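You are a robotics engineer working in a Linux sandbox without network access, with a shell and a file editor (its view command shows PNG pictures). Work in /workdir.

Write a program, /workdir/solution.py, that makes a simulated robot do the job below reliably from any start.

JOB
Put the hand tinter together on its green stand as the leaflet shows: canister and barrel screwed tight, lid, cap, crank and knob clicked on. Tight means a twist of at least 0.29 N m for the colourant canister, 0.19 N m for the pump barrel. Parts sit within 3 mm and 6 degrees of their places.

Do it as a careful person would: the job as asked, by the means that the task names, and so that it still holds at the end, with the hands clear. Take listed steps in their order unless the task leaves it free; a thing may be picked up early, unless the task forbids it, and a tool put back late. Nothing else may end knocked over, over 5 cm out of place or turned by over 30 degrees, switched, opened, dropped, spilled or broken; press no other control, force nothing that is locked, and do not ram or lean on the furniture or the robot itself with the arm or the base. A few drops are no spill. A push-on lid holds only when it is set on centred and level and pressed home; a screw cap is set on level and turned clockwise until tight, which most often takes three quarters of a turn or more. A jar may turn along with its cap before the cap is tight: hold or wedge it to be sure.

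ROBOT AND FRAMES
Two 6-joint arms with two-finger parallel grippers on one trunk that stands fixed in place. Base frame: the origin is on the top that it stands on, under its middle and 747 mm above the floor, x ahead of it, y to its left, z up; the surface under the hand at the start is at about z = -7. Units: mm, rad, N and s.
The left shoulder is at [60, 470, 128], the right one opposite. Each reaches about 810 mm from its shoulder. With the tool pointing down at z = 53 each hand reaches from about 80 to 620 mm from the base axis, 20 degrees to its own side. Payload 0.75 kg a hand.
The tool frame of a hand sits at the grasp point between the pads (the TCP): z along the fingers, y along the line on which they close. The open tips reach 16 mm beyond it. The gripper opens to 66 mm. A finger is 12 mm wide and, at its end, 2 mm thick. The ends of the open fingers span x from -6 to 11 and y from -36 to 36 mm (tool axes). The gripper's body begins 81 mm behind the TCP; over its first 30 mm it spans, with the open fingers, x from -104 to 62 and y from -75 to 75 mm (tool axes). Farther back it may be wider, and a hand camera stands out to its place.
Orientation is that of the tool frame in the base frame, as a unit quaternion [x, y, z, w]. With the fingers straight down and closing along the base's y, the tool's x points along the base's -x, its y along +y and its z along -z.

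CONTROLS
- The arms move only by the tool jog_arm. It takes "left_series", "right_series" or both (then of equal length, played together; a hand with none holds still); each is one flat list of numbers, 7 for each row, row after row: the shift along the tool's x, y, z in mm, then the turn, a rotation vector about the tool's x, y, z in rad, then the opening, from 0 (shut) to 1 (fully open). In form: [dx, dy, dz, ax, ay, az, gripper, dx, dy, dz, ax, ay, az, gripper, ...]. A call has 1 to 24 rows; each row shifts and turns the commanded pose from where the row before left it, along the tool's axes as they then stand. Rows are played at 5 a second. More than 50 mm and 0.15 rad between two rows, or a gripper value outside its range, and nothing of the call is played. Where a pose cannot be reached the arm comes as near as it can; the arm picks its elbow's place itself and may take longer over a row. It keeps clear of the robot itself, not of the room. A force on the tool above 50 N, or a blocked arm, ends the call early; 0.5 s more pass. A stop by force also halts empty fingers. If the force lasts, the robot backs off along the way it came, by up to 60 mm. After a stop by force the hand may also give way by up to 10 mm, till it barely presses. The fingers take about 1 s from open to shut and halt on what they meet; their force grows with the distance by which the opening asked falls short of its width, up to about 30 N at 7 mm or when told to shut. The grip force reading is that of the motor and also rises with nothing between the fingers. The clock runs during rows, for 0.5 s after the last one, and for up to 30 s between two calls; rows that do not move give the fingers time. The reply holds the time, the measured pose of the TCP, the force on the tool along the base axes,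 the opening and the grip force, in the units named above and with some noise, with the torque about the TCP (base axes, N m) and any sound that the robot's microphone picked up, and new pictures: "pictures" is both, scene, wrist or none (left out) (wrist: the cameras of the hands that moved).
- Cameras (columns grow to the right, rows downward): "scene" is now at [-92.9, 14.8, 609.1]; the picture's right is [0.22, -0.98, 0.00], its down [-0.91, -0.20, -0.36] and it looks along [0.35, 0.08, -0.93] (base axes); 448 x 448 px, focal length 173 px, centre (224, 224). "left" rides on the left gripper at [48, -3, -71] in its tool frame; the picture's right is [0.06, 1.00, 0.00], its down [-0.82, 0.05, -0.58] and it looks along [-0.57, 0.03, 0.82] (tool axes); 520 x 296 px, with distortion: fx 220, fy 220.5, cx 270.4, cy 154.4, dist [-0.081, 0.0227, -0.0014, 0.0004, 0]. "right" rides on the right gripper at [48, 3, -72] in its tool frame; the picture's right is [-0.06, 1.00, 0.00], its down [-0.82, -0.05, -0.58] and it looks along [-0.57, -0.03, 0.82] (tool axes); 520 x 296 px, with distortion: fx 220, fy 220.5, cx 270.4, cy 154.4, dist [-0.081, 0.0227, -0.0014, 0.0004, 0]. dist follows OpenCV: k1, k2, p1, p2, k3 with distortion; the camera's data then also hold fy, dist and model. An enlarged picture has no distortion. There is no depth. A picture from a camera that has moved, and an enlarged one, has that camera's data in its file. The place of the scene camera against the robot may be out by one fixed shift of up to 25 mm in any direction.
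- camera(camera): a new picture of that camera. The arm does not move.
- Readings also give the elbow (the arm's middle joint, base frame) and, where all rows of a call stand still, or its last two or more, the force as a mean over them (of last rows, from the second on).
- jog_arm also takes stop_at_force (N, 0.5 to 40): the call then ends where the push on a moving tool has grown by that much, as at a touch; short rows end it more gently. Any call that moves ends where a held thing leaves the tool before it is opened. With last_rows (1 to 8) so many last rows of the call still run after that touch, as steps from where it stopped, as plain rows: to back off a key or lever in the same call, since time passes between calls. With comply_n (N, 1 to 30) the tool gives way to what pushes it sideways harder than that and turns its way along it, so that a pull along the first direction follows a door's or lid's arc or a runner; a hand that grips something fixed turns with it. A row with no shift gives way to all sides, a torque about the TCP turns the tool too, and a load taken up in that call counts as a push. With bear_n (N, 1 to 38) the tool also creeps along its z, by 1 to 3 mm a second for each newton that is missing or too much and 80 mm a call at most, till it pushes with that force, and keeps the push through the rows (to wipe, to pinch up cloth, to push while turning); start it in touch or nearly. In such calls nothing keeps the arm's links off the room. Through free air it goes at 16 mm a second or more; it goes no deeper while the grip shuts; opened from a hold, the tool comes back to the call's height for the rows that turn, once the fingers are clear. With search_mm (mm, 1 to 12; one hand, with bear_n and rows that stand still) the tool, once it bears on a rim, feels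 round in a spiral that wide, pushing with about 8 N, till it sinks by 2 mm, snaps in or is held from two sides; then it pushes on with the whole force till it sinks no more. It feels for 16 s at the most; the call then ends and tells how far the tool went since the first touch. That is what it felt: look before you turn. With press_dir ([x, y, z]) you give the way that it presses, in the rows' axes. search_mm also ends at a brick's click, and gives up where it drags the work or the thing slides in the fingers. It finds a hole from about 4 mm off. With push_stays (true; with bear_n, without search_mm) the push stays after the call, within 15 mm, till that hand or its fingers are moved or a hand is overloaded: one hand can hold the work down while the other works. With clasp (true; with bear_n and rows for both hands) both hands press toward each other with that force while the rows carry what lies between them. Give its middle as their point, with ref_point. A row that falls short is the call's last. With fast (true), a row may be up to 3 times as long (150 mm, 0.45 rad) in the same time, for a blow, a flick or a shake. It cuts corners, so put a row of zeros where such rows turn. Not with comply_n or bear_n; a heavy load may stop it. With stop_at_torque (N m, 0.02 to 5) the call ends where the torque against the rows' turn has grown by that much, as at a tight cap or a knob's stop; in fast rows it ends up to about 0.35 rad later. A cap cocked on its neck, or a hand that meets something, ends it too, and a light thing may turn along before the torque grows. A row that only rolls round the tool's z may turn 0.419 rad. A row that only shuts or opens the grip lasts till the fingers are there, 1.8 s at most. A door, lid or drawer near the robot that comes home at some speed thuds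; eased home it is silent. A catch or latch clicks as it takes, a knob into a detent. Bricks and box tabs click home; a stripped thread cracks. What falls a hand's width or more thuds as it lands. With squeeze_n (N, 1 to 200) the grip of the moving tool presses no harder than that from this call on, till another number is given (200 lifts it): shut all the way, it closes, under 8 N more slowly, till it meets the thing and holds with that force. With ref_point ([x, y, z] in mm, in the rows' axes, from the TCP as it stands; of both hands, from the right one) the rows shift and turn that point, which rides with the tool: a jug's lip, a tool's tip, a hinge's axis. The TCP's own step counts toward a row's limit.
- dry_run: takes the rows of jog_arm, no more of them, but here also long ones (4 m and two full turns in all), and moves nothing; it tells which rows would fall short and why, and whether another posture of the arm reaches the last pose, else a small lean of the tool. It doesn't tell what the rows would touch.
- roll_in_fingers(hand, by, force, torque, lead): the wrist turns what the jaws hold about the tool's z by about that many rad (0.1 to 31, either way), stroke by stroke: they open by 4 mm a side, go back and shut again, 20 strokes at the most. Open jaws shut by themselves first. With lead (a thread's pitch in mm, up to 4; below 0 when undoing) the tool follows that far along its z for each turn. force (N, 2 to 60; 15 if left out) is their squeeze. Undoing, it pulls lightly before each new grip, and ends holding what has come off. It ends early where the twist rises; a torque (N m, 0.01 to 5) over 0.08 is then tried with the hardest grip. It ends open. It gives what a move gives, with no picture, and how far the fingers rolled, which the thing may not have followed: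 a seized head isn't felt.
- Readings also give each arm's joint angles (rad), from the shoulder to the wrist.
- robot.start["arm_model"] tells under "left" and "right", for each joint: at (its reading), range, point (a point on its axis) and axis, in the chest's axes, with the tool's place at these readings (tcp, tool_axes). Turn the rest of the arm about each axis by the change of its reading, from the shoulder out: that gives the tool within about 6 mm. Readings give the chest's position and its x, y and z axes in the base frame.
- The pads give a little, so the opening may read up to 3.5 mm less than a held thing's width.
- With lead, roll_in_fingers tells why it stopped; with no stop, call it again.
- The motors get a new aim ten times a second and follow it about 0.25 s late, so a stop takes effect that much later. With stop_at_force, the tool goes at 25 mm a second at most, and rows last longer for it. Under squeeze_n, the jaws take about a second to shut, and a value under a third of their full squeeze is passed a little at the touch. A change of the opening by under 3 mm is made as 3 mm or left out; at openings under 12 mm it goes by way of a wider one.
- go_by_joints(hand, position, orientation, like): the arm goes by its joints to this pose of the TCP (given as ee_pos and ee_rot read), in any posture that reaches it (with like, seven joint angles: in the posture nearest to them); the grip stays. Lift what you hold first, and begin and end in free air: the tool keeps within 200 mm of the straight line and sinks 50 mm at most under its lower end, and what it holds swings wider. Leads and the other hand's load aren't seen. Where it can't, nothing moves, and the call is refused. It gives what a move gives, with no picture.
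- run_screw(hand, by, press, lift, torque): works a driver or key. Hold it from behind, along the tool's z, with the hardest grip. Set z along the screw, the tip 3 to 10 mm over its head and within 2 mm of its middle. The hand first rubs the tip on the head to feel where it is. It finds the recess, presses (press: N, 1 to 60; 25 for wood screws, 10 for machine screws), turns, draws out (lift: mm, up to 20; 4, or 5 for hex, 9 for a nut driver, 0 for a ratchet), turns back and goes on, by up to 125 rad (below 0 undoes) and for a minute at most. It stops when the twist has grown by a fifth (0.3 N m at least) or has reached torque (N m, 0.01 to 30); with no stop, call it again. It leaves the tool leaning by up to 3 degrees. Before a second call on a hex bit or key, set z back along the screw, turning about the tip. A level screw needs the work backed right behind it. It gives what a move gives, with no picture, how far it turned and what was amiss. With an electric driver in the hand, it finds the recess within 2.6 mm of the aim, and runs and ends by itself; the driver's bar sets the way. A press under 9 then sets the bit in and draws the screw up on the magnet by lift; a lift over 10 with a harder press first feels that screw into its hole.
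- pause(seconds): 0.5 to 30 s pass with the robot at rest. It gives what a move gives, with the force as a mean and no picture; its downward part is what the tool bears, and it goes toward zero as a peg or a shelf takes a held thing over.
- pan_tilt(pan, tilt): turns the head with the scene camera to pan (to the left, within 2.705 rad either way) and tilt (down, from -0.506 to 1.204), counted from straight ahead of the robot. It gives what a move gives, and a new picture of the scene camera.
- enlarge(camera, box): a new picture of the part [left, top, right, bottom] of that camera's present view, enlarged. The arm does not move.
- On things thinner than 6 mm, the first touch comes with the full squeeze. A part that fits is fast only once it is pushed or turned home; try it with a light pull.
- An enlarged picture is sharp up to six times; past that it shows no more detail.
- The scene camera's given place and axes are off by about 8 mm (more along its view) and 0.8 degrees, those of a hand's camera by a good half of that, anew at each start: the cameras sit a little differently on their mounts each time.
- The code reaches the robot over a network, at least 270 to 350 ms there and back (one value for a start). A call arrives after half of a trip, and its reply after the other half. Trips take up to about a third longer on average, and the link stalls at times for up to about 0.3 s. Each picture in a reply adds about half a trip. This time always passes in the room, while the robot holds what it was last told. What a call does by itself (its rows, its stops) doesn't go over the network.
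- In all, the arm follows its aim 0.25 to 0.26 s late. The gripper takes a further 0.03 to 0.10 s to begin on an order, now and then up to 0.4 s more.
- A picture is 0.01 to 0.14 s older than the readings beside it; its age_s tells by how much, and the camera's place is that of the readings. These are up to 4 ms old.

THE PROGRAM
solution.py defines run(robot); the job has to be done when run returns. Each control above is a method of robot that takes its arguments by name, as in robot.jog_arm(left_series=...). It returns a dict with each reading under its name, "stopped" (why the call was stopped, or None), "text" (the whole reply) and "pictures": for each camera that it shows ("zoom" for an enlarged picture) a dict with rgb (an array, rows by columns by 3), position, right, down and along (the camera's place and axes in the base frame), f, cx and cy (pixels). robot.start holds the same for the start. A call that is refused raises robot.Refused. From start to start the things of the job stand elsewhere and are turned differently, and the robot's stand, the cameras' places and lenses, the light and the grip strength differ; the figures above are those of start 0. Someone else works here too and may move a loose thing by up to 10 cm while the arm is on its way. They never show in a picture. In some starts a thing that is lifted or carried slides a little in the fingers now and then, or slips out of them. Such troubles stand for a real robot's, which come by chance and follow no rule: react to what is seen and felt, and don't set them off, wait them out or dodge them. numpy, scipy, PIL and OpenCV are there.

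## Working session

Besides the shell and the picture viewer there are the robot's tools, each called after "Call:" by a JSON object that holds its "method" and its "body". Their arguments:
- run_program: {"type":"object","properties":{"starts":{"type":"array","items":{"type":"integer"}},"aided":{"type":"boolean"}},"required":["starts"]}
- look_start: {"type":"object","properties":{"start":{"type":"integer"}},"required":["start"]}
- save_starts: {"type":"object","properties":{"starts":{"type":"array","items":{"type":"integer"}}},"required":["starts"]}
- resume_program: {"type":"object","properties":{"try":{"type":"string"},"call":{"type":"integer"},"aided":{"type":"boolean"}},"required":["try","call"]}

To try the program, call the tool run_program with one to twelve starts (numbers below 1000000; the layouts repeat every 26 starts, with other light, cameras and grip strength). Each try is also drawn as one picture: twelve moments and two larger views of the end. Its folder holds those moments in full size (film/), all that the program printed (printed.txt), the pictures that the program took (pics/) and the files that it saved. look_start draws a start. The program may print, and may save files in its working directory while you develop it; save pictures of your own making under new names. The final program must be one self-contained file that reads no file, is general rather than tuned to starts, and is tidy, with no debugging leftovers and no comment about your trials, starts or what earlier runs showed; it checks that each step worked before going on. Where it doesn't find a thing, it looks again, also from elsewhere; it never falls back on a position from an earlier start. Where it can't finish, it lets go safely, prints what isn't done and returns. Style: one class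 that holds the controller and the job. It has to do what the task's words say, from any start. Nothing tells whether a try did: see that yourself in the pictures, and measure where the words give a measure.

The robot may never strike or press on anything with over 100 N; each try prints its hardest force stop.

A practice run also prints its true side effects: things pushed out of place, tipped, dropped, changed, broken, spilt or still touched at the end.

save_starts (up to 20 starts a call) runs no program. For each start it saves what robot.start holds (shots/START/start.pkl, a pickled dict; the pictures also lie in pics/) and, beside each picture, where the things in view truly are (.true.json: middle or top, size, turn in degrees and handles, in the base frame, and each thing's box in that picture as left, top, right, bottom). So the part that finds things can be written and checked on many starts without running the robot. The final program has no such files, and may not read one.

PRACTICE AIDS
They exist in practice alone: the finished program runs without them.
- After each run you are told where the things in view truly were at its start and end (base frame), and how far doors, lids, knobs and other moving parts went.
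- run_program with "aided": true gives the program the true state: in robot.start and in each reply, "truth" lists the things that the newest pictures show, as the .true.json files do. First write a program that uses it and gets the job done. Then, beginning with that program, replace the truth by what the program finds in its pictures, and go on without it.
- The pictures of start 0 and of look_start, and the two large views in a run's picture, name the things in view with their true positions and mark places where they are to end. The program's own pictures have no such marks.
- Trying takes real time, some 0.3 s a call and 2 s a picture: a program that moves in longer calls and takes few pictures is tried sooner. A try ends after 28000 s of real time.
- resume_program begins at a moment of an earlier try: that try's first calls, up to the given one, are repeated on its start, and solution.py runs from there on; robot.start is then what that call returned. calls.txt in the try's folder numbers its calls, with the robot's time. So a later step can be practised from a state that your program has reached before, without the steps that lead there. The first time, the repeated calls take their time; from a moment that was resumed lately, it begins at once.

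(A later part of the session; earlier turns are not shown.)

```bash
cd /workdir && cat parts/a_geometry.py parts/b_models.py parts/c_vision.py
```

```text
"""Assemble the hand tinter on its stand, in the order of its leaflet.

Every thing is modelled as a few coloured convex solids. The same models serve
to find things in pictures, to measure them by their outlines, and to keep the
hands clear of them. Units are mm, rad, N and s.
"""
import re
from contextlib import contextmanager
from functools import lru_cache
from itertools import groupby, product
from types import SimpleNamespace as Record

import cv2
import numpy as np
from numpy.linalg import inv, norm
from scipy.ndimage import gaussian_filter1d
from scipy.optimize import least_squares
from scipy.spatial import ConvexHull, cKDTree
from scipy.spatial.transform import Rotation

DEG = np.pi / 180
X, Y, Z = np.eye(3)


# ---------------------------------------------------------------- poses

def frame(rotation=np.eye(3), position=(0, 0, 0)):
    pose = np.eye(4)
    pose[:3, :3], pose[:3, 3] = rotation, position
    return pose


def shift(*position):
    return frame(position=position)


def turn(axis, angle):
    """The pose that turns about a unit axis through the origin; many angles give many poses."""
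    x, y, z = axis
    k = np.array([[0, -z, y, 0], [z, 0, -x, 0], [-y, x, 0, 0], [0, 0, 0, 0]])
    angle = np.asarray(angle)[..., None, None]
    return np.eye(4) + np.sin(angle) * k + (1 - np.cos(angle)) * (k @ k)


def twist(vector):
    """The pose of six numbers: a shift and a rotation vector."""
    return frame(Rotation.from_rotvec(vector[3:]).as_matrix(), vector[:3])


def untwist(pose):
    return np.r_[pose[:3, 3], Rotation.from_matrix(pose[:3, :3]).as_rotvec()]


def apply(pose, points):
    return np.asarray(points) @ pose[:3, :3].T + pose[:3, 3]


def unit(vector):
    return vector / np.maximum(norm(vector, axis=-1, keepdims=True), 1e-9)


def angle_between(a, b):
    return np.arccos(np.clip(((a[:3, :3] * b[:3, :3]).sum() - 1) / 2, -1, 1))


def between(start, end, step, angle=0.1):
    """Poses along a straight line, at most step and angle apart, without the first."""
    way, spin = end[:3, 3] - start[:3, 3], untwist(inv(start) @ end)[3:]
    shares = np.linspace(0, 1, int(max(norm(way) / step, norm(spin) / angle)) + 2)[1:]
    poses = start @ turn(unit(spin), norm(spin) * shares)
    poses[:, :3, 3] += shares[:, None] * way
    return poses


def pointing(heading, tilt=0.0, roll=0.0):
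    """A tool that points down, raised by tilt toward heading, then rolled."""
    return turn(Z, heading) @ turn(Y, np.pi - tilt) @ turn(Z, roll)


# ---------------------------------------------------------------- solids

def solid(colour, points):
    hull = ConvexHull(points)
    corners = hull.points[hull.vertices]
    middle = (corners.min(0) + corners.max(0)) / 2
    return Record(colour=colour, corners=corners, middle=middle,
                  radius=norm(corners - middle, axis=1).max(),
                  planes=np.unique(hull.equations.round(5), axis=0))


def turned(colour, *profile, x=0.0):
    """A solid of revolution from (radius, height) pairs."""
    angles = np.linspace(0, 2 * np.pi, 36, endpoint=False)
    return solid(colour, [(x + r * np.cos(a), r * np.sin(a), z)
                          for r, z in profile for a in angles])


def box(colour, xs, ys, zs, bevel=0.0):
    insets = bevel * (1 - np.eye(3))
    return solid(colour, [(x, y, z) for i, j, k in insets for x in (xs[0] + i, xs[1] - i)
                          for y in (ys[0] + j, ys[1] - j) for z in (zs[0] + k, zs[1] - k)])


def moved(solids, pose):
    return [solid(s.colour, apply(pose, s.corners)) for s in solids]


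def body(solids, pose):
    return Record(solids=solids, pose=pose)


def opaque(thing):
    return body([s for s in thing.solids if s.colour != 'clear'], thing.pose)


def corners_of(solids):
    return np.vstack([s.corners for s in solids])


def middle_of(solids):
    corners = corners_of(solids)
    return (corners.min(0) + corners.max(0)) / 2


def size_of(solids):
    return norm(np.ptp(corners_of(solids), axis=0))


def cast(bodies, eye, rays, skip=None):
    """How far each ray runs to the first solid, and that solid's colour."""
    depth = np.full(len(rays), np.inf)
    colour = np.full(len(rays), '', object)
    for b in bodies:
        start, ways = apply(inv(b.pose), eye), rays @ b.pose[:3, :3]
        for s in b.solids:
            gap = s.middle - start
            near = np.flatnonzero(gap @ gap - (ways @ gap) ** 2 < s.radius ** 2)
            if s is skip or not len(near):
                continue
            slope = ways[near] @ s.planes[:, :3].T + 1e-12
            run = -(s.planes[:, :3] @ start + s.planes[:, 3]) / slope
            enter = np.where(slope < 0, run, -np.inf).max(1)
            leave = np.where(slope > 0, run, np.inf).min(1)
            first = (0 < enter) & (enter < leave) & (enter < depth[near])
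            depth[near[first]], colour[near[first]] = enter[first], s.colour
    return depth, colour


def clearance(balls, bodies, enough=25.0):
    """For each set of balls (x, y, z, radius), the least gap to some bodies."""
    points, radii = balls.reshape(-1, 4)[:, :3], balls.reshape(-1, 4)[:, 3]
    gaps = np.full(len(points), float(enough))
    if not len(points):
        return np.zeros(0)
    low, high = points.T - radii - enough, points.T + radii + enough
    least, most = low.min(1), high.max(1)
    for b in bodies:
        for s in b.solids:
            corners = apply(b.pose, s.corners)
            first, last = corners.min(0), corners.max(0)
            if np.all(first < most) and np.all(last > least):
                near = np.flatnonzero(((first[:, None] < high) & (last[:, None] > low)).all(0))
                planes = s.planes @ inv(b.pose)
                outside = (points[near] @ planes[:, :3].T + planes[:, 3]).max(1)
                gaps[near] = np.minimum(gaps[near], outside - radii[near])
    return gaps.reshape(balls.shape[:-1]).min(-1)


def placed(poses, balls):
    """The same balls at each of many poses."""
    points = balls[:, :3] @ np.swapaxes(poses[..., :3, :3], -1, -2) + poses[..., None, :3, 3]
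    return np.concatenate([points, np.broadcast_to(balls[:, 3:], points.shape[:-1] + (1,))], -1)


def skin(solids):
    """Small balls spread over some solids."""
    points = []
    for s in solids:
        corners = s.corners[::max(1, len(s.corners) // 30)]
        low, high = s.corners[:, 2].min(), s.corners[:, 2].max()
        points += [corners] + [corners[::2] * (1, 1, 0) + z * Z for z in np.arange(low + 14, high - 5, 14)]
    return np.c_[np.vstack(points), np.ones(sum(map(len, points)))]


# ---------------------------------------------------------------- the things

# The stand's frame: on the table under the middle of the top plate, x toward the pump.
CANISTER_X, PUMP_X, DECK = -40.0, 45.0, 70.0
STAND = [box('green', (-90, 90), (-50, 60), (0, 6), 1.2), box('green', (-69.5, -5), (-20, 30), (3, 61), 1.5),
         box('green', (-85, 85), (-40, 40), (58, DECK), 1.5),
         turned('brass', (9, DECK), (9, 89.6), (8, 90.6), x=CANISTER_X),
         turned('brass', (9, DECK), (9, 80.5), (8, 81.5), x=PUMP_X)]
LEAFLET = [solid('white', [(x, y, z) for x, z in ((0, 0), (193, 0), (135, 265)) for y in (-210, 210)])]
RACK = [box('wood', (-90, 90), (-20, 20), (0, 20), 1)]
RACK_PLACES = {'paddle': shift(-65, 0, 4), 'plunger': shift(0, 0, 4)}
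POLE = [turned('black', (56, -10), (56, 60)), turned('black', (40, 60), (40, 125)),
        solid('black', corners_of([turned('black', (22, 100), (22, 110)), turned('black', (18, 490), (18, 500), x=-120)]))]
POLE_GUARD = [solid('', corners_of([turned('', (45, 110), (45, 120)), turned('', (45, 520), (90, 660), x=-120)]))]
WALL = [box('', (0, 500), (-1500, 1500), (-100, 1200))]
ARM_FOOT = [box('black', (-215, 106), (-106, 106), (-12, 0)), box('black', (-200, 0), (-55, 55), (0, 70)),
            turned('black', (102, 0), (102, 22), (78, 30)), turned('black', (78, 0), (78, 80), (62, 160))]

SHAPES = {
    'seal': [turned('black', (18, 0), (19, 1), (19, 7), (18, 8))],
    'canister': [turned('grey', (27, 0), (28, 1), (28, 35.5)), turned('clear', (28, 35.5), (28, 105))],
    'paddle': [turned('white', (4.5, 0), (6, 1.5), (6, 103)), turned('steel', (4, 103), (4, 112), (3, 113)),
               box('white', (-21, 21), (-1.5, 1.5), (27, 44)), box('white', (-21, 21), (-1.5, 1.5), (51.5, 68.5))],
    'lid': [turned('red', (23, 0), (24.5, 1.5), (24.5, 7)), turned('red', (28, 7), (29, 8), (29, 16), (28, 17))],
    'crank': [turned('black', (11, 0), (11, 15), (9, 17)), box('black', (0, 40), (-6, 6), (0, 5)),
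              turned('black', (4.5, 5), (6, 12), (6, 23), (4, 27), x=35)],
    'valve': [turned('brass', (3.5, 0), (5, 1.5), (5, 13)), turned('brass', (8, 13), (8, 22.5), (6.5, 24))],
    'barrel': [turned('grey', (17, 0), (18, 1), (18, 30)), turned('clear', (15, 30), (15, 95))],
    'plunger': [turned('white', (10.5, 0), (11.5, 1), (11.5, 14)), turned('steel', (6, 14), (6, 96)),
                turned('steel', (4, 96), (4, 105), (3, 106))],
    'cap': [turned('blue', (10, 0), (11.5, 1.5), (11.5, 7)), turned('blue', (16, 7), (17, 8), (17, 16.3), (16, 17.3))],
    'collar': [turned('yellow', (11, 0), (12, 1), (12, 13), (11, 14))],
    'knob': [turned('red', (9, 0), (10, 1), (10, 12)), turned('red', (10, 12), (15, 15), (15, 23), (11, 26))],
}


def resting(solids, tilt, roll=0, spin=0):
    """The pose in which solids, turned by so many degrees, touch the ground."""
    pose = turn(Y, tilt * DEG) @ turn(X, roll * DEG) @ turn(Z, spin * DEG)
    return shift(0, 0, -apply(pose, corners_of(solids))[:, 2].min()) @ pose


def kind_of(solids, colour, patch, usual, *attitudes, step=12, sweep=180):
    """What to look for: a patch of colour so many mm wide, the share of the outline
    that usually shows as an edge, and the ways in which the thing can rest."""
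    is_round = np.ptp(corners_of(solids), axis=0)[:2].std() < 0.1
    rests = [resting(solids, *np.atleast_1d(a)) for a in attitudes]
    return Record(solids=solids, colour=colour, patch=patch, usual=usual, is_round=is_round,
                  rests=[turn(Z, yaw * DEG) @ rest for rest in rests
                         for yaw in ([0] if is_round and abs(rest[2, 2]) > 0.99 else range(-sweep, sweep, step))])


def rack_with(*names):
    return kind_of(RACK + [s for name in names for s in moved(RACKED[name].solids, RACK_PLACES[name])],
                   'white', 25, 0.62, 0, step=4)


STAND_KIND = kind_of(STAND, 'green', 80, 0.9, 0, step=6)
LEAFLET_KIND = kind_of(LEAFLET, 'white', 250, 0.8, 0, step=4, sweep=60)
RACKED = {'paddle': kind_of(SHAPES['paddle'], 'white', 30, 0.7, 0, step=8, sweep=90),
          'plunger': kind_of([turned('white', (1, 0), (11, 16), (11, 16.2)), *SHAPES['plunger'][1:]], 'white', 18, 0.6, 0)}
RACK_KINDS = {names: rack_with(*names) for names in (('paddle', 'plunger'), ('plunger',), ('paddle',))}
KINDS = {
    'seal': kind_of(SHAPES['seal'], 'black', 36, 0.95, 0),
    'canister': kind_of(SHAPES['canister'], 'grey', 45, 0.6, 0, 90, 180, step=8),
    'paddle': kind_of(SHAPES['paddle'], 'white', 35, 0.7, (90, 0, 78), (90, 0, 102), step=8),
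    'lid': kind_of(SHAPES['lid'], 'red', 50, 0.8, 0, 180),
    'crank': kind_of(SHAPES['crank'], 'black', 30, 0.8, 0, (8, 90), (8, -90)),
    'valve': kind_of(SHAPES['valve'], 'brass', 17, 0.9, 0, 90, 180, step=20),
    'barrel': kind_of(SHAPES['barrel'], 'grey', 32, 0.62, 0, 92.6, 180, step=8),
    'plunger': kind_of(SHAPES['plunger'], 'white', 20, 0.7, 0, 93.8, step=5),
    'cap': kind_of(SHAPES['cap'], 'blue', 30, 0.8, 0, 49, 90, 180, step=20),
    'collar': kind_of(SHAPES['collar'], 'yellow', 23, 0.9, 0, 90, step=20),
    'knob': kind_of(SHAPES['knob'], 'red', 28, 0.85, 0, 70, 90, 180, step=20),
}


def step_of(name, x, on, entry, caught, rest, home, torque=0.0, tips=0.0, snaps=False):
    """A step of the leaflet. The part goes at x, on the things named. By the height of its foot: it may
    touch them from entry on, can be let go once it is caught, and comes to rest. Then it is screwed
    home with a torque, or, if it snaps or sticks, pressed home with the fingertips so far apart."""
    return Record(name=name, x=x, on=on.split(), entry=entry, caught=caught, rest=rest, home=home,
                  torque=torque, tips=tips, snaps=snaps, height=corners_of(SHAPES[name])[:, 2].max())


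STEPS = [
    step_of('seal', CANISTER_X, 'stand', 91, 84, 70, 70, tips=26),
    step_of('canister', CANISTER_X, 'stand seal', 91, 88.3, 84, 78, torque=0.29),
    step_of('paddle', CANISTER_X, 'stand canister', 183, 100, 94, 94),
    step_of('lid', CANISTER_X, 'stand canister', 207, 181, 178, 177, tips=30, snaps=True),
    step_of('crank', CANISTER_X, 'lid', 207, 201.5, 198, 197, tips=11, snaps=True),
    step_of('valve', PUMP_X, 'stand', 82, 78, 71, 71, tips=5),
    step_of('barrel', PUMP_X, 'stand', 95, 78.7, 76, 70, torque=0.19),
    step_of('plunger', PUMP_X, 'stand barrel', 165, 159, 98, 98, tips=1),
    step_of('cap', PUMP_X, 'stand barrel', 204, 162.5, 159.5, 158.5, tips=22, snaps=True),
    step_of('collar', PUMP_X, 'lid cap', 204, 187, 176, 176, tips=17),
    step_of('knob', PUMP_X, 'lid cap collar', 204, 198.5, 195, 194, tips=5, snaps=True),
]
SOFT = {'seal'}

# ---------------------------------------------------------------- pictures

def given_pose(picture):
    """The camera's pose as the robot states it."""
    u, _, v = np.linalg.svd(np.array([picture[k] for k in ('right', 'down', 'along')]).T)
    return frame(u @ v, picture['position'])


def make_view(picture, pose):
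    rgb = picture['rgb']
    return Record(rgb=rgb, tone=16 * np.sqrt(rgb.astype(np.float32) + 4), pose=pose, maps={},
                  f=picture['f'], centre=np.array([picture['cx'], picture['cy']]) - 0.5,
                  size=np.array(rgb.shape[1::-1]), hidden_by=[])


def stitch(pictures):
    """One picture from overlapping enlargements of the same view."""
    f = max(p['f'] for p in pictures)
    corners = np.array([(np.array([(0, 0), p['rgb'].shape[1::-1]]) - (p['cx'], p['cy'])) * f / p['f'] for p in pictures])
    low, total = corners[:, 0].min(0), 0
    size = np.int32(corners[:, 1].max(0) - low).tolist()
    for p, corner in zip(pictures, corners[:, 0]):
        fade = np.outer(*(np.hanning(n) + 1e-3 for n in p['rgb'].shape[:2]))
        warp = np.c_[np.eye(2) * f / p['f'], corner - low + (f / p['f'] - 1) / 2]
        total = total + cv2.warpAffine(np.float32(np.dstack([p['rgb'] * fade[..., None], fade])), warp, size)
    return {**pictures[0], 'rgb': np.uint8(total[..., :3] / (total[..., 3:] + 1e-12)), 'f': f, 'cx': -low[0], 'cy': -low[1]}


def project(view, points):
    p = apply(inv(view.pose), points)
    return p[..., :2] / np.maximum(p[..., 2:], 1.0) * view.f + view.centre


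def rays_of(view, pixels):
    return unit(np.c_[(pixels - view.centre) / view.f, np.ones(len(pixels))] @ view.pose[:3, :3].T)


def pixels_per_mm(view, point):
    return view.f / max(apply(inv(view.pose), point)[2], 20.0)


def in_picture(view, pixels, margin=3):
    return np.all((pixels > margin) & (pixels < view.size - 1 - margin), axis=-1)


def outline(view, thing, others, step=4.0):
    """Points of a body's outline that show in a view, with outward normals."""
    eye, bodies = view.pose[:3, 3], [*map(opaque, (thing, *others)), *view.hidden_by]
    points, normals, total = [np.zeros((0, 3))], [np.zeros((0, 2))], 0
    for s in thing.solids:
        flat = project(view, apply(thing.pose, s.corners))
        ring = cv2.convexHull(flat.astype(np.float32), returnPoints=False)[:, 0]
        side = flat[np.roll(ring, -1)] - flat[ring]
        ends = np.r_[0, np.cumsum(norm(side, axis=1))]
        at = np.arange(step / 2, ends[-1], max(step, ends[-1] / 400))
        i = np.searchsorted(ends, at) - 1
        share = ((at - ends[i]) / (ends[i + 1] - ends[i]))[:, None]
        p = s.corners[ring[i]] * (1 - share) + s.corners[np.roll(ring, -1)[i]] * share
        n = unit(side[i, ::-1] * [1, -1])
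        world = apply(thing.pose, p)
        pixels, far = project(view, world), norm(world - eye, axis=1)
        beyond = rays_of(view, pixels + 2 * n)
        depth, colour = cast(bodies[:1], eye, beyond, skip=s)
        own = (colour != s.colour) & (depth > far - 1.5)
        total += own.sum()
        own &= in_picture(view, pixels)
        for way in (beyond, rays_of(view, pixels - 2 * n)):
            depth, colour = cast(bodies[1:], eye, way[own])
            own[own] = (colour != s.colour) & (depth > far[own] - 1.5)
        points.append(p[own])
        normals.append(n[own])
    points = np.vstack(points)
    return Record(points=points, normals=np.vstack(normals), shown=len(points) / max(total, 1))


def find_edges(view, pixels, normals, reach):
    """Along each normal: the offset to the likeliest edge, and its strength."""
    step = 0.5 if reach < 8 else 1.0
    offsets = np.arange(-reach - 3, reach + 3.01, step)
    profile = 0
    for aside in (-1.5, 0, 1.5):
        p = (pixels + aside * normals[:, ::-1] * [1, -1])[:, None] + normals[:, None] * offsets[:, None]
        profile = profile + cv2.remap(view.tone, p.astype(np.float32), None, cv2.INTER_LINEAR,
                                      borderMode=cv2.BORDER_REPLICATE) / 3
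    slope = norm(gaussian_filter1d(profile, 1 / step, axis=1, order=1), axis=2) / step
    inner, at = slope[:, 1:-1], offsets[1:-1]
    peaks = (inner > slope[:, :-2]) & (inner >= slope[:, 2:]) & (abs(at) <= reach)
    merit = peaks * np.sqrt(inner) * np.exp(-0.5 * (at / reach) ** 2)
    best = merit.argmax(1)
    a, b, c = (slope[np.arange(len(best)), best + k] for k in range(3))
    return at[best] + step * (a - c) / (2 * np.minimum(a - 2 * b + c, -1e-6)), b * peaks.any(1)


def nudged(pose, pivot, change):
    """A pose, shifted and turned about a point by six numbers in world axes."""
    return shift(*pivot) @ twist(change) @ shift(*-pivot) @ pose


def refine(views, thing, others, spread, reach):
    """Fit a body's outline to the edges in some views.

    spread is how far each of the six freedoms may be off, reach how far (mm) the edges may be
    from where the present pose puts them. A seventh freedom takes up how blur swells an outline.
    The fit's support is the share of its outline that lies on edges; in all_round, every direction
    of the outline counts alike, so that the ends of a long thing weigh as much as its sides.
    """
    pivot, change, pose = apply(thing.pose, middle_of(thing.solids)), np.zeros(7), thing.pose
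    prior = np.diag(1 / np.square([*spread, max(0.12, 0.3 / pixels_per_mm(views[0], pivot))]))
    for share in (1, 0.7, 0.45, 0.25, 0.12, 0):
        matches = []
        for view in views:
            seen = outline(view, body(thing.solids, pose), others)
            if len(seen.points) < 8:
                continue
            scale = pixels_per_mm(view, pivot)
            width = max(2.5, 0.5 * scale, share * reach * scale)
            pixels = project(view, apply(pose, seen.points))
            offset, strength = find_edges(view, pixels, seen.normals, width)
            matches.append(Record(view=view, **vars(seen), strength=strength, width=width, scale=scale,
                                  targets=pixels + offset[:, None] * seen.normals))
        if not matches:
            return Record(solids=thing.solids, pose=thing.pose, support=0.0, all_round=0.0, shown=0.0, strain=0.0,
                          matches=[])
        for _ in range(3):
            stiffness, pull = prior.copy(), -prior @ change
            for m in matches:
                world = apply(pose, m.points)
                pixels = project(m.view, world)
                m.error = ((m.targets - pixels) * m.normals).sum(1) - change[6] * m.scale
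                by_shift = np.stack([((project(m.view, world + 0.01 * a) - pixels) * m.normals).sum(1)
                                     for a in (X, Y, Z)], 1) / 0.01
                rate = np.c_[by_shift, np.cross(world - pivot - change[:3], by_shift), np.full(len(world), m.scale)]
                m.weight = np.minimum(m.strength / 6, 1) / (1 + (m.error / (0.3 * m.width)) ** 2) ** 2
                weight = m.weight * min(1, (10 + 30 * share) / len(world)) / (0.25 * m.width) ** 2
                stiffness += rate.T @ (rate * weight[:, None])
                pull += rate.T @ (m.error * weight)
            change = change + np.linalg.solve(stiffness, pull)
            pose = nudged(thing.pose, pivot, change[:6])
    agree = np.concatenate([np.clip(m.strength / 3 - 0.4, 0, 1) * np.exp(-(m.error / (0.45 * m.width)) ** 2)
                            for m in matches])
    normals = np.vstack([m.normals for m in matches])
    crowd = 2 + np.exp(12 * (normals @ normals.T - 1)).sum(1)
    return Record(solids=thing.solids, pose=pose, support=agree.mean(), all_round=np.average(agree, weights=1 / crowd),
                  shown=max(m.shown for m in matches), strain=change @ prior @ change, matches=matches)
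```

```bash
cd /workdir && cat parts/d_search.py parts/e_arm.py
```

```text
LOOK_ALIKE = [(('brass', 'yellow'), ('brass', 'yellow', 'wood', 'steel')), (('black',), ('green',)),
              (('grey', 'white'), ('grey', 'white', 'black', 'clear', 'steel')), (('red',), ('wood',))]


def ramp(value, low, high):
    return np.clip((value - low) / (high - low), 0, 1)


def paint(view, bodies, shade):
    """A picture of the bodies, each solid filled with shade(solid), the nearest on top."""
    canvas = np.zeros(view.size[::-1], np.uint8)
    eye = view.pose[:3, 3]
    order = sorted(((norm(apply(b.pose, s.middle) - eye), i, j) for i, b in enumerate(bodies)
                    for j, s in enumerate(b.solids)), reverse=True)
    for _, i, j in order:
        s = bodies[i].solids[j]
        world = apply(bodies[i].pose, s.corners)
        if ((world - eye) @ view.pose[:3, 2]).max() > 1:
            flat = np.clip(project(view, world), -1e5, 1e5)
            cv2.fillConvexPoly(canvas, cv2.convexHull(np.int32(flat * 16)), shade(s), shift=4)
    return canvas


def colour_features(view):
    rgb = cv2.GaussianBlur(view.rgb.astype(np.float32), (0, 0), 0.8) + 4
    hue, saturation, value = cv2.split(cv2.cvtColor(rgb, cv2.COLOR_RGB2HSV))
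    warmth = np.log((rgb[..., 0] + rgb[..., 1]) / 2 / rgb[..., 2])
    tint = np.log(rgb[..., 0] / rgb[..., 1])
    wood = (saturation > 0.15) & (value > 50) & (abs(hue - 35) < 35)
    if wood.mean() < 0.05:
        wood = value > 0
    table = Record(**{k: np.median(a[wood]) for k, a in (('warmth', warmth), ('tint', tint), ('value', value))})
    return Record(hue=hue, saturation=saturation, bright=value / table.value, warmth=warmth, tint=tint, table=table)


def likeness(view, colour):
    """For each pixel, from 0 to 1: how much it looks like a colour rather than the table."""
    if 'features' not in view.maps:
        view.maps['features'] = colour_features(view)
    if colour not in view.maps:
        c = view.maps['features']

        def hue(middle, half):
            return ramp(abs((c.hue - middle + 180) % 360 - 180), half + 12, half)
        warm = c.warmth / max(c.table.warmth, 0.2)
        view.maps[colour] = np.float32({
            'green': lambda: hue(140, 35) * ramp(c.saturation, 0.08, 0.2),
            'teal': lambda: hue(188, 18) * ramp(c.saturation, 0.25, 0.4),
            'blue': lambda: hue(220, 22) * ramp(c.saturation, 0.25, 0.45),
            'red': lambda: hue(0, 22) * ramp(c.tint - c.table.tint, 0.25, 0.5),
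            'yellow': lambda: hue(48, 16) * ramp(c.warmth - c.table.warmth, 0.2, 0.5),
            'brass': lambda: hue(44, 16) * ramp(c.warmth - c.table.warmth, 0.2, 0.5),
            'black': lambda: ramp(c.bright, 0.55, 0.35) * ramp(c.saturation, 0.55, 0.35),
            'grey': lambda: ramp(warm, 0.5, 0.25) * ramp(c.saturation, 0.35, 0.25) * ramp(c.bright, 0.35, 0.5),
            'white': lambda: ramp(warm, 0.7, 0.4) * ramp(c.saturation, 0.35, 0.25) * ramp(c.bright, 0.6, 0.85),
        }[colour]())
    return view.maps[colour]


def part_of(view, low, high, scale):
    """The view of a rectangle of a picture, scaled."""
    size = np.maximum(np.int32((high - low) * scale), 2)
    warp = np.c_[np.eye(2) * scale, -low * scale]

    def cut(image):
        image = cv2.GaussianBlur(image, (0, 0), 0.4 / scale) if scale < 0.8 else image
        return cv2.warpAffine(image, warp, tuple(size.tolist()), borderMode=cv2.BORDER_CONSTANT)
    return Record(pose=view.pose, f=view.f * scale, centre=(view.centre - low) * scale, size=size, cut=cut)


def edge_field(image, floor):
    """Edges as two channels that agree where edges run the same way."""
    image = cv2.GaussianBlur(np.float32(image), (0, 0), 1.0)
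    gx, gy = (np.atleast_3d(cv2.Sobel(image, cv2.CV_32F, *k)) / 8 for k in ((1, 0), (0, 1)))
    power = (gx * gx + gy * gy).sum(2)
    return np.dstack([(gx * gx - gy * gy).sum(2), 2 * (gx * gy).sum(2)]) / (power + floor ** 2)[..., None]


def on_level(view, pixels, height):
    """Where the rays through some pixels meet a level plane."""
    eye, rays = view.pose[:3, 3], rays_of(view, np.atleast_2d(pixels))
    return eye + rays * ((height - eye[2]) / np.minimum(rays[:, 2], -1e-3))[:, None]


def spots(view, colour, size, level, free):
    """The pixels at the middle of patches of a colour, about size mm across, clearest first."""
    scale = pixels_per_mm(view, on_level(view, view.size / 2, level)[0])
    small = part_of(view, np.zeros(2), view.size, min(1.0, 8 / (size * scale)))
    width = size * scale * small.f / view.f
    patch = small.cut(likeness(view, colour) * free)
    merit = cv2.GaussianBlur(patch, (0, 0), 0.35 * width, borderType=cv2.BORDER_CONSTANT)
    merit -= 0.7 * cv2.GaussianBlur(patch, (0, 0), 1.2 * width, borderType=cv2.BORDER_CONSTANT)
    peaks = (merit == cv2.dilate(merit, np.ones((int(width) | 1,) * 2))) & (merit > 0.1)
    return np.argwhere(peaks)[np.argsort(-merit[peaks]), ::-1] * view.f / small.f


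def guesses(view, kind, pixel, level, free, rounds=3):
    """The likeliest distinct poses of a thing that rests near a pixel."""
    span = 2 * norm(corners_of(kind.solids) - middle_of(kind.solids), axis=1).max()
    scale = pixels_per_mm(view, on_level(view, pixel, level + kind.patch / 2)[0])
    small = part_of(view, pixel - 1.25 * span * scale, pixel + 1.25 * span * scale,
                    min(1.5, max(50 / span, 14 / kind.patch) / scale))
    unhidden = small.cut(free)
    field = np.dstack([small.cut((2 * likeness(view, kind.colour) - 1) * free),
                       edge_field(small.cut(view.tone), 2.0) * cv2.erode(unhidden, np.ones((5, 5)))[..., None]])
    key = middle_of([s for s in kind.solids if s.colour == kind.colour])
    found = []
    for rest in kind.rests:
        pose = shift(0, 0, level) @ rest
        height = apply(pose, key)[2]
        pose = shift(*on_level(view, pixel, height)[0] - apply(pose, key)) @ pose
        labels = paint(small, [body(kind.solids, pose)], lambda s: 200 if s.colour == kind.colour else 100)
        x, y, w, h = cv2.boundingRect(cv2.dilate(labels, np.ones((7, 7))))
        labels = labels[y:y + h, x:x + w]
        if labels.max(initial=0) < 200 or labels.min() == 200:
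            continue
        edges = edge_field(labels, 15.0)
        template = np.dstack([(labels == 200) / (labels == 200).sum(), 1.5 * edges / (norm(edges, axis=2).sum() + 1e-6)])
        _, merit, _, corner = cv2.minMaxLoc(cv2.matchTemplate(field, np.float32(template), cv2.TM_CCORR))
        place = on_level(view, pixel + (np.array(corner) - (x, y)) * view.f / small.f, height)[0]
        found.append((merit, shift(*place - apply(pose, key)) @ pose))
    distinct = []
    for _, pose in sorted(found, key=lambda g: -g[0]):
        if len(distinct) < 3 and all(angle_between(pose, other) > 25 * DEG for other in distinct):
            distinct.append(pose)
    better = project(view, apply(distinct[0], key)) if distinct else pixel
    if rounds > 1 and norm(better - pixel) > 0.025 * view.f and in_picture(view, better):
        return guesses(view, kind, better, level, free, rounds - 1)
    return distinct


def unmasked(view, colour, others, table):
    """For each pixel: 0 beyond the table and where a known thing might be mistaken for the colour, else 1."""
    alike = next((group for group in LOOK_ALIKE if colour in group[0]), ((), ()))[1]
    masks = [body([s for s in b.solids if s.colour in (colour, *alike, 'teal') or b.solids is LEAFLET], b.pose)
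             for b in others]
    mask = paint(view, masks + view.hidden_by, lambda s: 1)
    if table.rim is not None:
        grid = np.stack(np.meshgrid(*np.linspace(0, view.size, 60).T), -1).reshape(-1, 2)
        beyond = [inset(table, point) < -30 for point in on_level(view, grid, min(table.height + 20, view.pose[2, 3] - 5))]
        mask |= cv2.resize(np.uint8(beyond).reshape(60, 60), view.size.tolist())
    return np.float32(cv2.dilate(mask, np.ones((5, 5))) == 0) * (view.rgb.max(2) > 0)


def contrast(view, thing, colour, others):
    """How much more the thing has its colour than what lies round it."""
    flat = project(view, apply(thing.pose, corners_of([s for s in thing.solids if s.colour == colour])))
    margin = 0.2 * np.ptp(flat, axis=0).mean()
    grid = np.meshgrid(*np.linspace(flat.min(0) - margin, flat.max(0) + margin, 28).T)
    pixels = np.stack(grid, -1).reshape(-1, 2)
    pixels = pixels[in_picture(view, pixels)]
    eye, rays = view.pose[:3, 3], rays_of(view, pixels)
    depth, own = cast([opaque(thing)], eye, rays)
    other, _ = cast([*map(opaque, others), *view.hidden_by], eye, rays)
    like = likeness(view, colour)[tuple(np.int32(pixels + 0.5).T[::-1])]
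    first = cast([thing], eye, rays)[1]
    through, direct, outside = (like[where].sum() / (where.sum() + 5) for where in (
        (own == colour) & (depth < other + 3), (first == colour) & (depth < other + 3), (first == '') & np.isinf(other)))
    return max(through, direct) - outside


def rated(view, kind, fit, others, expected=None):
    """The fit, with its middle and a rating that is near 1 where the thing truly is.

    Near the place where it is expected its colour counts less. Upside down is less likely.
    """
    fit.place = apply(fit.pose, middle_of(fit.solids))
    needed = (-0.3, 0.4) if expected is not None and norm(fit.place - expected) < 25 else (0, 0.65)
    fit.rating = ((fit.support + fit.all_round) / 2 / kind.usual * ramp(contrast(view, fit, kind.colour, others), *needed)
                  * ramp(fit.shown, 0.1, 0.5) * (0.88 if fit.pose[2, 2] < -0.9 else 1))
    return fit


def best_of(fits):
    return max(fits, key=lambda fit: fit.rating * (1 + fit.shown), default=Record(rating=0.0, shown=0.0))


def sighting(view, kind, pixel, level, others, free, doubt, expected=None):
    """The best fit of a thing that rests near a pixel, on a level known within doubt."""
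    fits = []
    for pose in guesses(view, kind, pixel, level, free):
        reach = max(3.5, 0.1 * kind.patch, 3 / pixels_per_mm(view, pose[:3, 3]))
        spin = 0.001 if kind.is_round and abs(pose[2, 2]) > 0.99 else 0.15
        fit = refine([view], body(kind.solids, pose), others, [8 + doubt, 8 + doubt, doubt, 0.01, 0.01, spin], reach)
        fit.level = level
        fits.append(rated(view, kind, fit, others, expected))
    return best_of(fits)


def levels_at(view, pixel, table, others):
    """The heights on which a thing at a pixel may rest: the table, or a flat top that is seen there."""
    eye, ray = view.pose[:3, 3], rays_of(view, pixel[None])
    depth, _ = cast([b for b in others if b.solids is STAND or b.solids is RACK], eye, ray)
    height = eye[2] + ray[0, 2] * depth[0] - table
    return [table] + [table + top for top in (6, 20, DECK) if abs(height - top) < 6]


def sightings(view, kind, table, others, doubt, most=5):
    """The fits of a thing at the clearest patches of its colour on the table."""
    free = unmasked(view, kind.colour, others, table)
    pixels = [pixel for pixel in spots(view, kind.colour, kind.patch, table.height, free)
              if table.rim is None or inset(table, on_level(view, pixel, table.height + 20)[0]) > -25]
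    return [sighting(view, kind, pixel, level, others, free, doubt)
            for pixel in pixels[:most] for level in levels_at(view, pixel, table.height, others)]


def inset(table, point):
    """How far a point lies inside the table's rim."""
    return cv2.pointPolygonTest(table.rim, (float(point[0]), float(point[1])), True)


def table_rim(view, height, near):
    """The outline of the table: the patch that has the colour of the ground round a point."""
    c = colour_features(view)
    ring = near * (1, 1, 0) + turned('', (150, height), (200, height + 1)).corners
    at = tuple(np.int32(np.clip(project(view, ring), 0, view.size - 1)).T[::-1])
    warmth, tint, bright = (np.median(a[at]) for a in (c.warmth, c.tint, c.bright))
    mask = (abs(c.warmth - warmth) < 0.06 + 0.2 * warmth) & (abs(c.tint - tint) < 0.1) & (c.bright > 0.5 * bright)
    _, labels = cv2.connectedComponents(cv2.morphologyEx(np.uint8(mask), cv2.MORPH_OPEN, np.ones((5, 5))))
    pixels = np.argwhere(labels == np.bincount(labels[at], labels[at] > 0).argmax())[:, ::-1]
    return cv2.convexHull(np.float32(np.clip(on_level(view, pixels, height)[:, :2], -900, 900)))


def patches(view, colour, least):
    """The outlines of the patches of a colour that cover at least so many pixels."""
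    mask = cv2.morphologyEx(np.uint8(likeness(view, colour) > 0.5), cv2.MORPH_CLOSE, np.ones((5, 5)))
    rings = cv2.findContours(mask, cv2.RETR_EXTERNAL, cv2.CHAIN_APPROX_SIMPLE)[0]
    return [ring for ring in rings if cv2.contourArea(ring) > least]


def leaflets(view, table, others):
    """The leaflets in a wide view. Their print is painted over, so that only their rims count."""
    rgb = cv2.fillPoly(view.rgb.copy(), patches(view, 'white', 400), (255, 255, 255))
    blank = make_view(dict(rgb=rgb, f=view.f, cx=view.centre[0] + 0.5, cy=view.centre[1] + 0.5), view.pose)
    return [fit for fit in sightings(blank, LEAFLET_KIND, table, others, 8, most=6)
            if fit.rating > 0.4 and abs(fit.place[:2]).max() < 850]


def heaps(view, table):
    """Bodies that enclose the heaps of cloth in a wide view."""
    rims = [on_level(view, cv2.convexHull(ring)[:, 0], table) for ring in patches(view, 'teal', 300)]
    rims = [rim for rim in rims if np.ptp(rim, axis=0).max() < 600]
    nearer = [rim + (view.pose[:3, 3] - rim) * 40 / (view.pose[2, 3] - table) for rim in rims]
    return [body([solid('teal', np.vstack([rim, top, (top + top.mean(0)) / 2 + 75 * Z]))], np.eye(4))
            for rim, top in zip(rims, nearer)]


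# ---------------------------------------------------------------- the arms

SIDES = ('left', 'right')
SHOULDER = {'left': np.array([60.0, 470, 128]), 'right': np.array([60.0, -470, 128])}
PARKED = {'left': shift(230, 560, 330) @ pointing(0), 'right': shift(230, -560, 330) @ pointing(0)}
JOINT_SIGN = {'left': np.array([-1, 1, 1, -1, 1, -1]), 'right': np.ones(6)}
JOINT_LOW = np.array([-3.0, -1.75, 0.3, -2.9, 0.25, -2.95])
JOINT_HIGH = np.array([3.0, 1.18, 2.95, 2.9, 2.14, 2.95])
UPPER_ARM, FOREARM, HAND = np.array([59.55, 0, 300]), 300.0, 199.75
TIP, PAD_X, WIDEST = 16.0, 3.5, 66.0
PADS = np.array([PAD_X, 0, 11])
HAND_LENS = Record(f=220.0, centre=np.array([270.4, 154.4]), size=np.array([520, 296]))


def links(side, q):
    """The poses of the upper arm, the forearm and the tool, for one or many sets of joint angles."""
    q = np.moveaxis(q, -1, 0)
    upper = shift(*SHOULDER[side]) @ turn(Z, q[0]) @ turn(Y, q[1])
    fore = upper @ shift(*UPPER_ARM) @ turn(Y, q[2] - np.pi / 2)
    wrist = fore @ shift(FOREARM, 0, 0) @ turn(X, q[3]) @ turn(Y, q[4]) @ turn(X, q[5])
    return upper, fore, wrist @ shift(HAND, 0, 0) @ turn(Y, np.pi / 2)


def forward(side, q):
    return links(side, q)[2]


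@np.errstate(invalid='ignore')
def inverse(side, tool):
    """The joint angles for one or many tool poses, elbow up and wrist bent; NaN out of reach."""
    x, y, z = np.moveaxis(tool[..., :3, 3] - tool[..., :3, 2] * HAND - SHOULDER[side], -1, 0)
    out, upper = np.hypot(x, y), norm(UPPER_ARM)
    span = np.hypot(out, z)
    rise = np.arctan2(out, z) - np.arccos((upper ** 2 + span ** 2 - FOREARM ** 2) / (2 * upper * span))
    fall = np.arctan2(out - upper * np.sin(rise), z - upper * np.cos(rise))
    swing, lift = np.arctan2(y, x), rise - np.arctan2(UPPER_ARM[0], UPPER_ARM[2])
    m = np.moveaxis(turn(Y, np.pi / 2 - fall) @ turn(Z, -swing) @ tool @ turn(Y, -np.pi / 2), (-2, -1), (0, 1))
    return np.stack([swing, lift, fall - lift, np.arctan2(m[1, 0], -m[2, 0]),
                     np.arccos(np.clip(m[0, 0], -1, 1)), np.arctan2(m[0, 1], m[0, 2])], -1)


def joints_in(reading, side):
    return np.delete(reading[side + '_joint angles'], 2) * JOINT_SIGN[side]


def lag(q, way):
    """How far weight and friction leave the joints from their command, after moving the given way."""
    fore, hand = np.sin(q[1] + q[2]), np.sin(q[1] + q[2] + q[4])
    out = 306 * np.sin(q[1] + 0.196) + 300 * fore
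    sag = np.array([0, 0.039 * out + 4 * hand, 10 * fore + 4 * hand, 0, 1 + 4 * hand, 0])
    return (sag - way * np.array([4.5, 0.027 * out, 9 * fore, 3, 2.5, 4.5])) / 1000


def awkwardness(q):
    """A cost for postures near the end of a joint, a stretched elbow or a straight wrist."""
    room = np.minimum(q - JOINT_LOW, JOINT_HIGH - q)
    return 3 * ramp(room, 0.3, 0).sum(-1) + 1.5 * ramp(abs(q[..., 3]), 0.8, 2.5)


def fingers(width, length=60.0):
    """The two wedges of a gripper, in the tool frame."""
    return [solid('black', [(x, sign * (width / 2 + y), 15.8 - s) for s in (0, length)
                            for x in (-1.4 - 0.345 * s, 8.55 + 0.203 * s)
                            for y in (0.08 + 0.092 * s, 1.84 + 0.432 * s)]) for sign in (-1, 1)]


def hand_balls(width):
    """Balls that fill a gripper, in the tool frame."""
    finger = [(x, width / 2 + 0.96 + 0.262 * s, 15.8 - s, 0.88 + 0.17 * s) for s in (1, 4, 8, 13, 19, 26, 34, 43, 53)
              for x in np.linspace(-0.8 - 0.23 * s, 7.9 + 0.09 * s, 4)]
    finger += [(x, width / 2 + y, z, 15) for x in (-12, 12) for y in (18, 28) for z in (-56, -72)]
    rail = [(x, y, -95, 20) for x in (-13, 13) for y in np.linspace(-61, 61, 7)]
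    camera = [(48, 0, -72, 20), (32, 0, -80, 15)]
    bracket = [(x, y, -129, 30) for x in (-82, -56) for y in (-8, 8)]
    wrist = [(0, 0, z, 42) for z in (-125, -155, -185, -215)]
    return np.vstack([finger, np.multiply(finger, (1, -1, 1, 1)), rail, camera, bracket, wrist])


def arm_balls(side, q, at_tool):
    upper, fore, tool = links(side, q)
    return np.concatenate([placed(upper, np.array([(0, 0, 200, 40), (20, 0, 260, 45), (60, 0, 300, 45)])),
                           placed(fore, np.array([(x, 0, 0, 40) for x in (55, 110, 165, 220, 260)])),
                           placed(tool, at_tool)], -2)


# ---------------------------------------------------------------- grasps

# Where a part may be held, the best place first: its width and height there, and how far the tips pass it.
SITES = {
    'seal': [(38, 4, 2), (38, 5, 1)],
    'canister': [(56, 80, 6), (56, 58, 6), (56, 36, 6), (56, 18, 6)],
    'paddle': [(12, 97, 4), (12, 98, 1.5), (12, 80, 3)],
    'lid': [(58, 12, 4.5), (58, 13, 2), (58, 11, 1)],
    'crank': [(22, 10.5, 4), (22, 12, 2)],
    'valve': [(16, 18.5, 4), (16, 19, 2), (16, 16.5, 1.5)],
    'barrel': [(30, 75, 6), (30, 52, 6), (36, 18, 5)],
    'plunger': [(12, 82, 4), (12, 80, 2), (12, 50, 3)],
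    'cap': [(34, 12.5, 4.5), (34, 13, 2), (34, 11, 1)],
    'collar': [(24, 7.5, 4), (24, 9, 2.5)],
    'knob': [(30, 19, 4), (30, 19, 2)],
}


@lru_cache(None)
def grasps_of(name):
    """All ways to hold a part. Those with the same key differ only by the part's symmetry."""
    rows = []
    for rank, (width, height, beyond) in enumerate(SITES[name]):
        opening = min(WIDEST, width + (9 if name == 'crank' else 14))
        slant, around, roll = (a.ravel() for a in np.meshgrid(
            (0, 15, 30, 40, 48, 56, 70, 90, 110, 124, 132, 140), range(0, 360, 15), (0, 180)))
        tools = (shift(0, 0, height) @ pointing(around * DEG, slant * DEG, roll * DEG)
                 @ shift(-PAD_X, 0, beyond - TIP))
        gap = clearance(placed(tools, hand_balls(opening)), [body(SHAPES[name], np.eye(4))], 4)
        key = ((rank * 360 + slant) * 360 + roll) * 360 + around % {'crank': 360, 'paddle': 180}.get(name, 1)
        cost = 1.5 * rank + slant / 8 + 4 - gap
        rows += [(*row, width, opening) for *row, free in zip(tools, key, cost, gap > 0.8) if free]
    return Record(**dict(zip(('tools', 'key', 'cost', 'width', 'opening'), map(np.array, zip(*rows)))))


def set_downs(name):
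    """The attitudes in which a part may be put on the table. Lid and cap also tip upright from their rim."""
    solids = SHAPES[name]
    lying = {'lid': [(84,)], 'cap': [(88,)], 'seal': [], 'collar': [], 'crank': [(8, 90), (8, -90)],
             'paddle': [(90, 0, 78)], 'barrel': [(92.6,)], 'plunger': [(93.8,)], 'knob': [(70,), (90,)]}.get(name, [(90,)])
    upright = [] if name == 'paddle' else [turn(Z, yaw * DEG) for yaw in range(0, 360, 90 if name == 'crank' else 360)]
    poses = upright + [turn(Z, yaw * DEG) @ resting(solids, *a) for a in lying for yaw in range(0, 360, 45)]
    return [shift(*-apply(pose, middle_of(solids))[:2], 0) @ pose for pose in poses]
```

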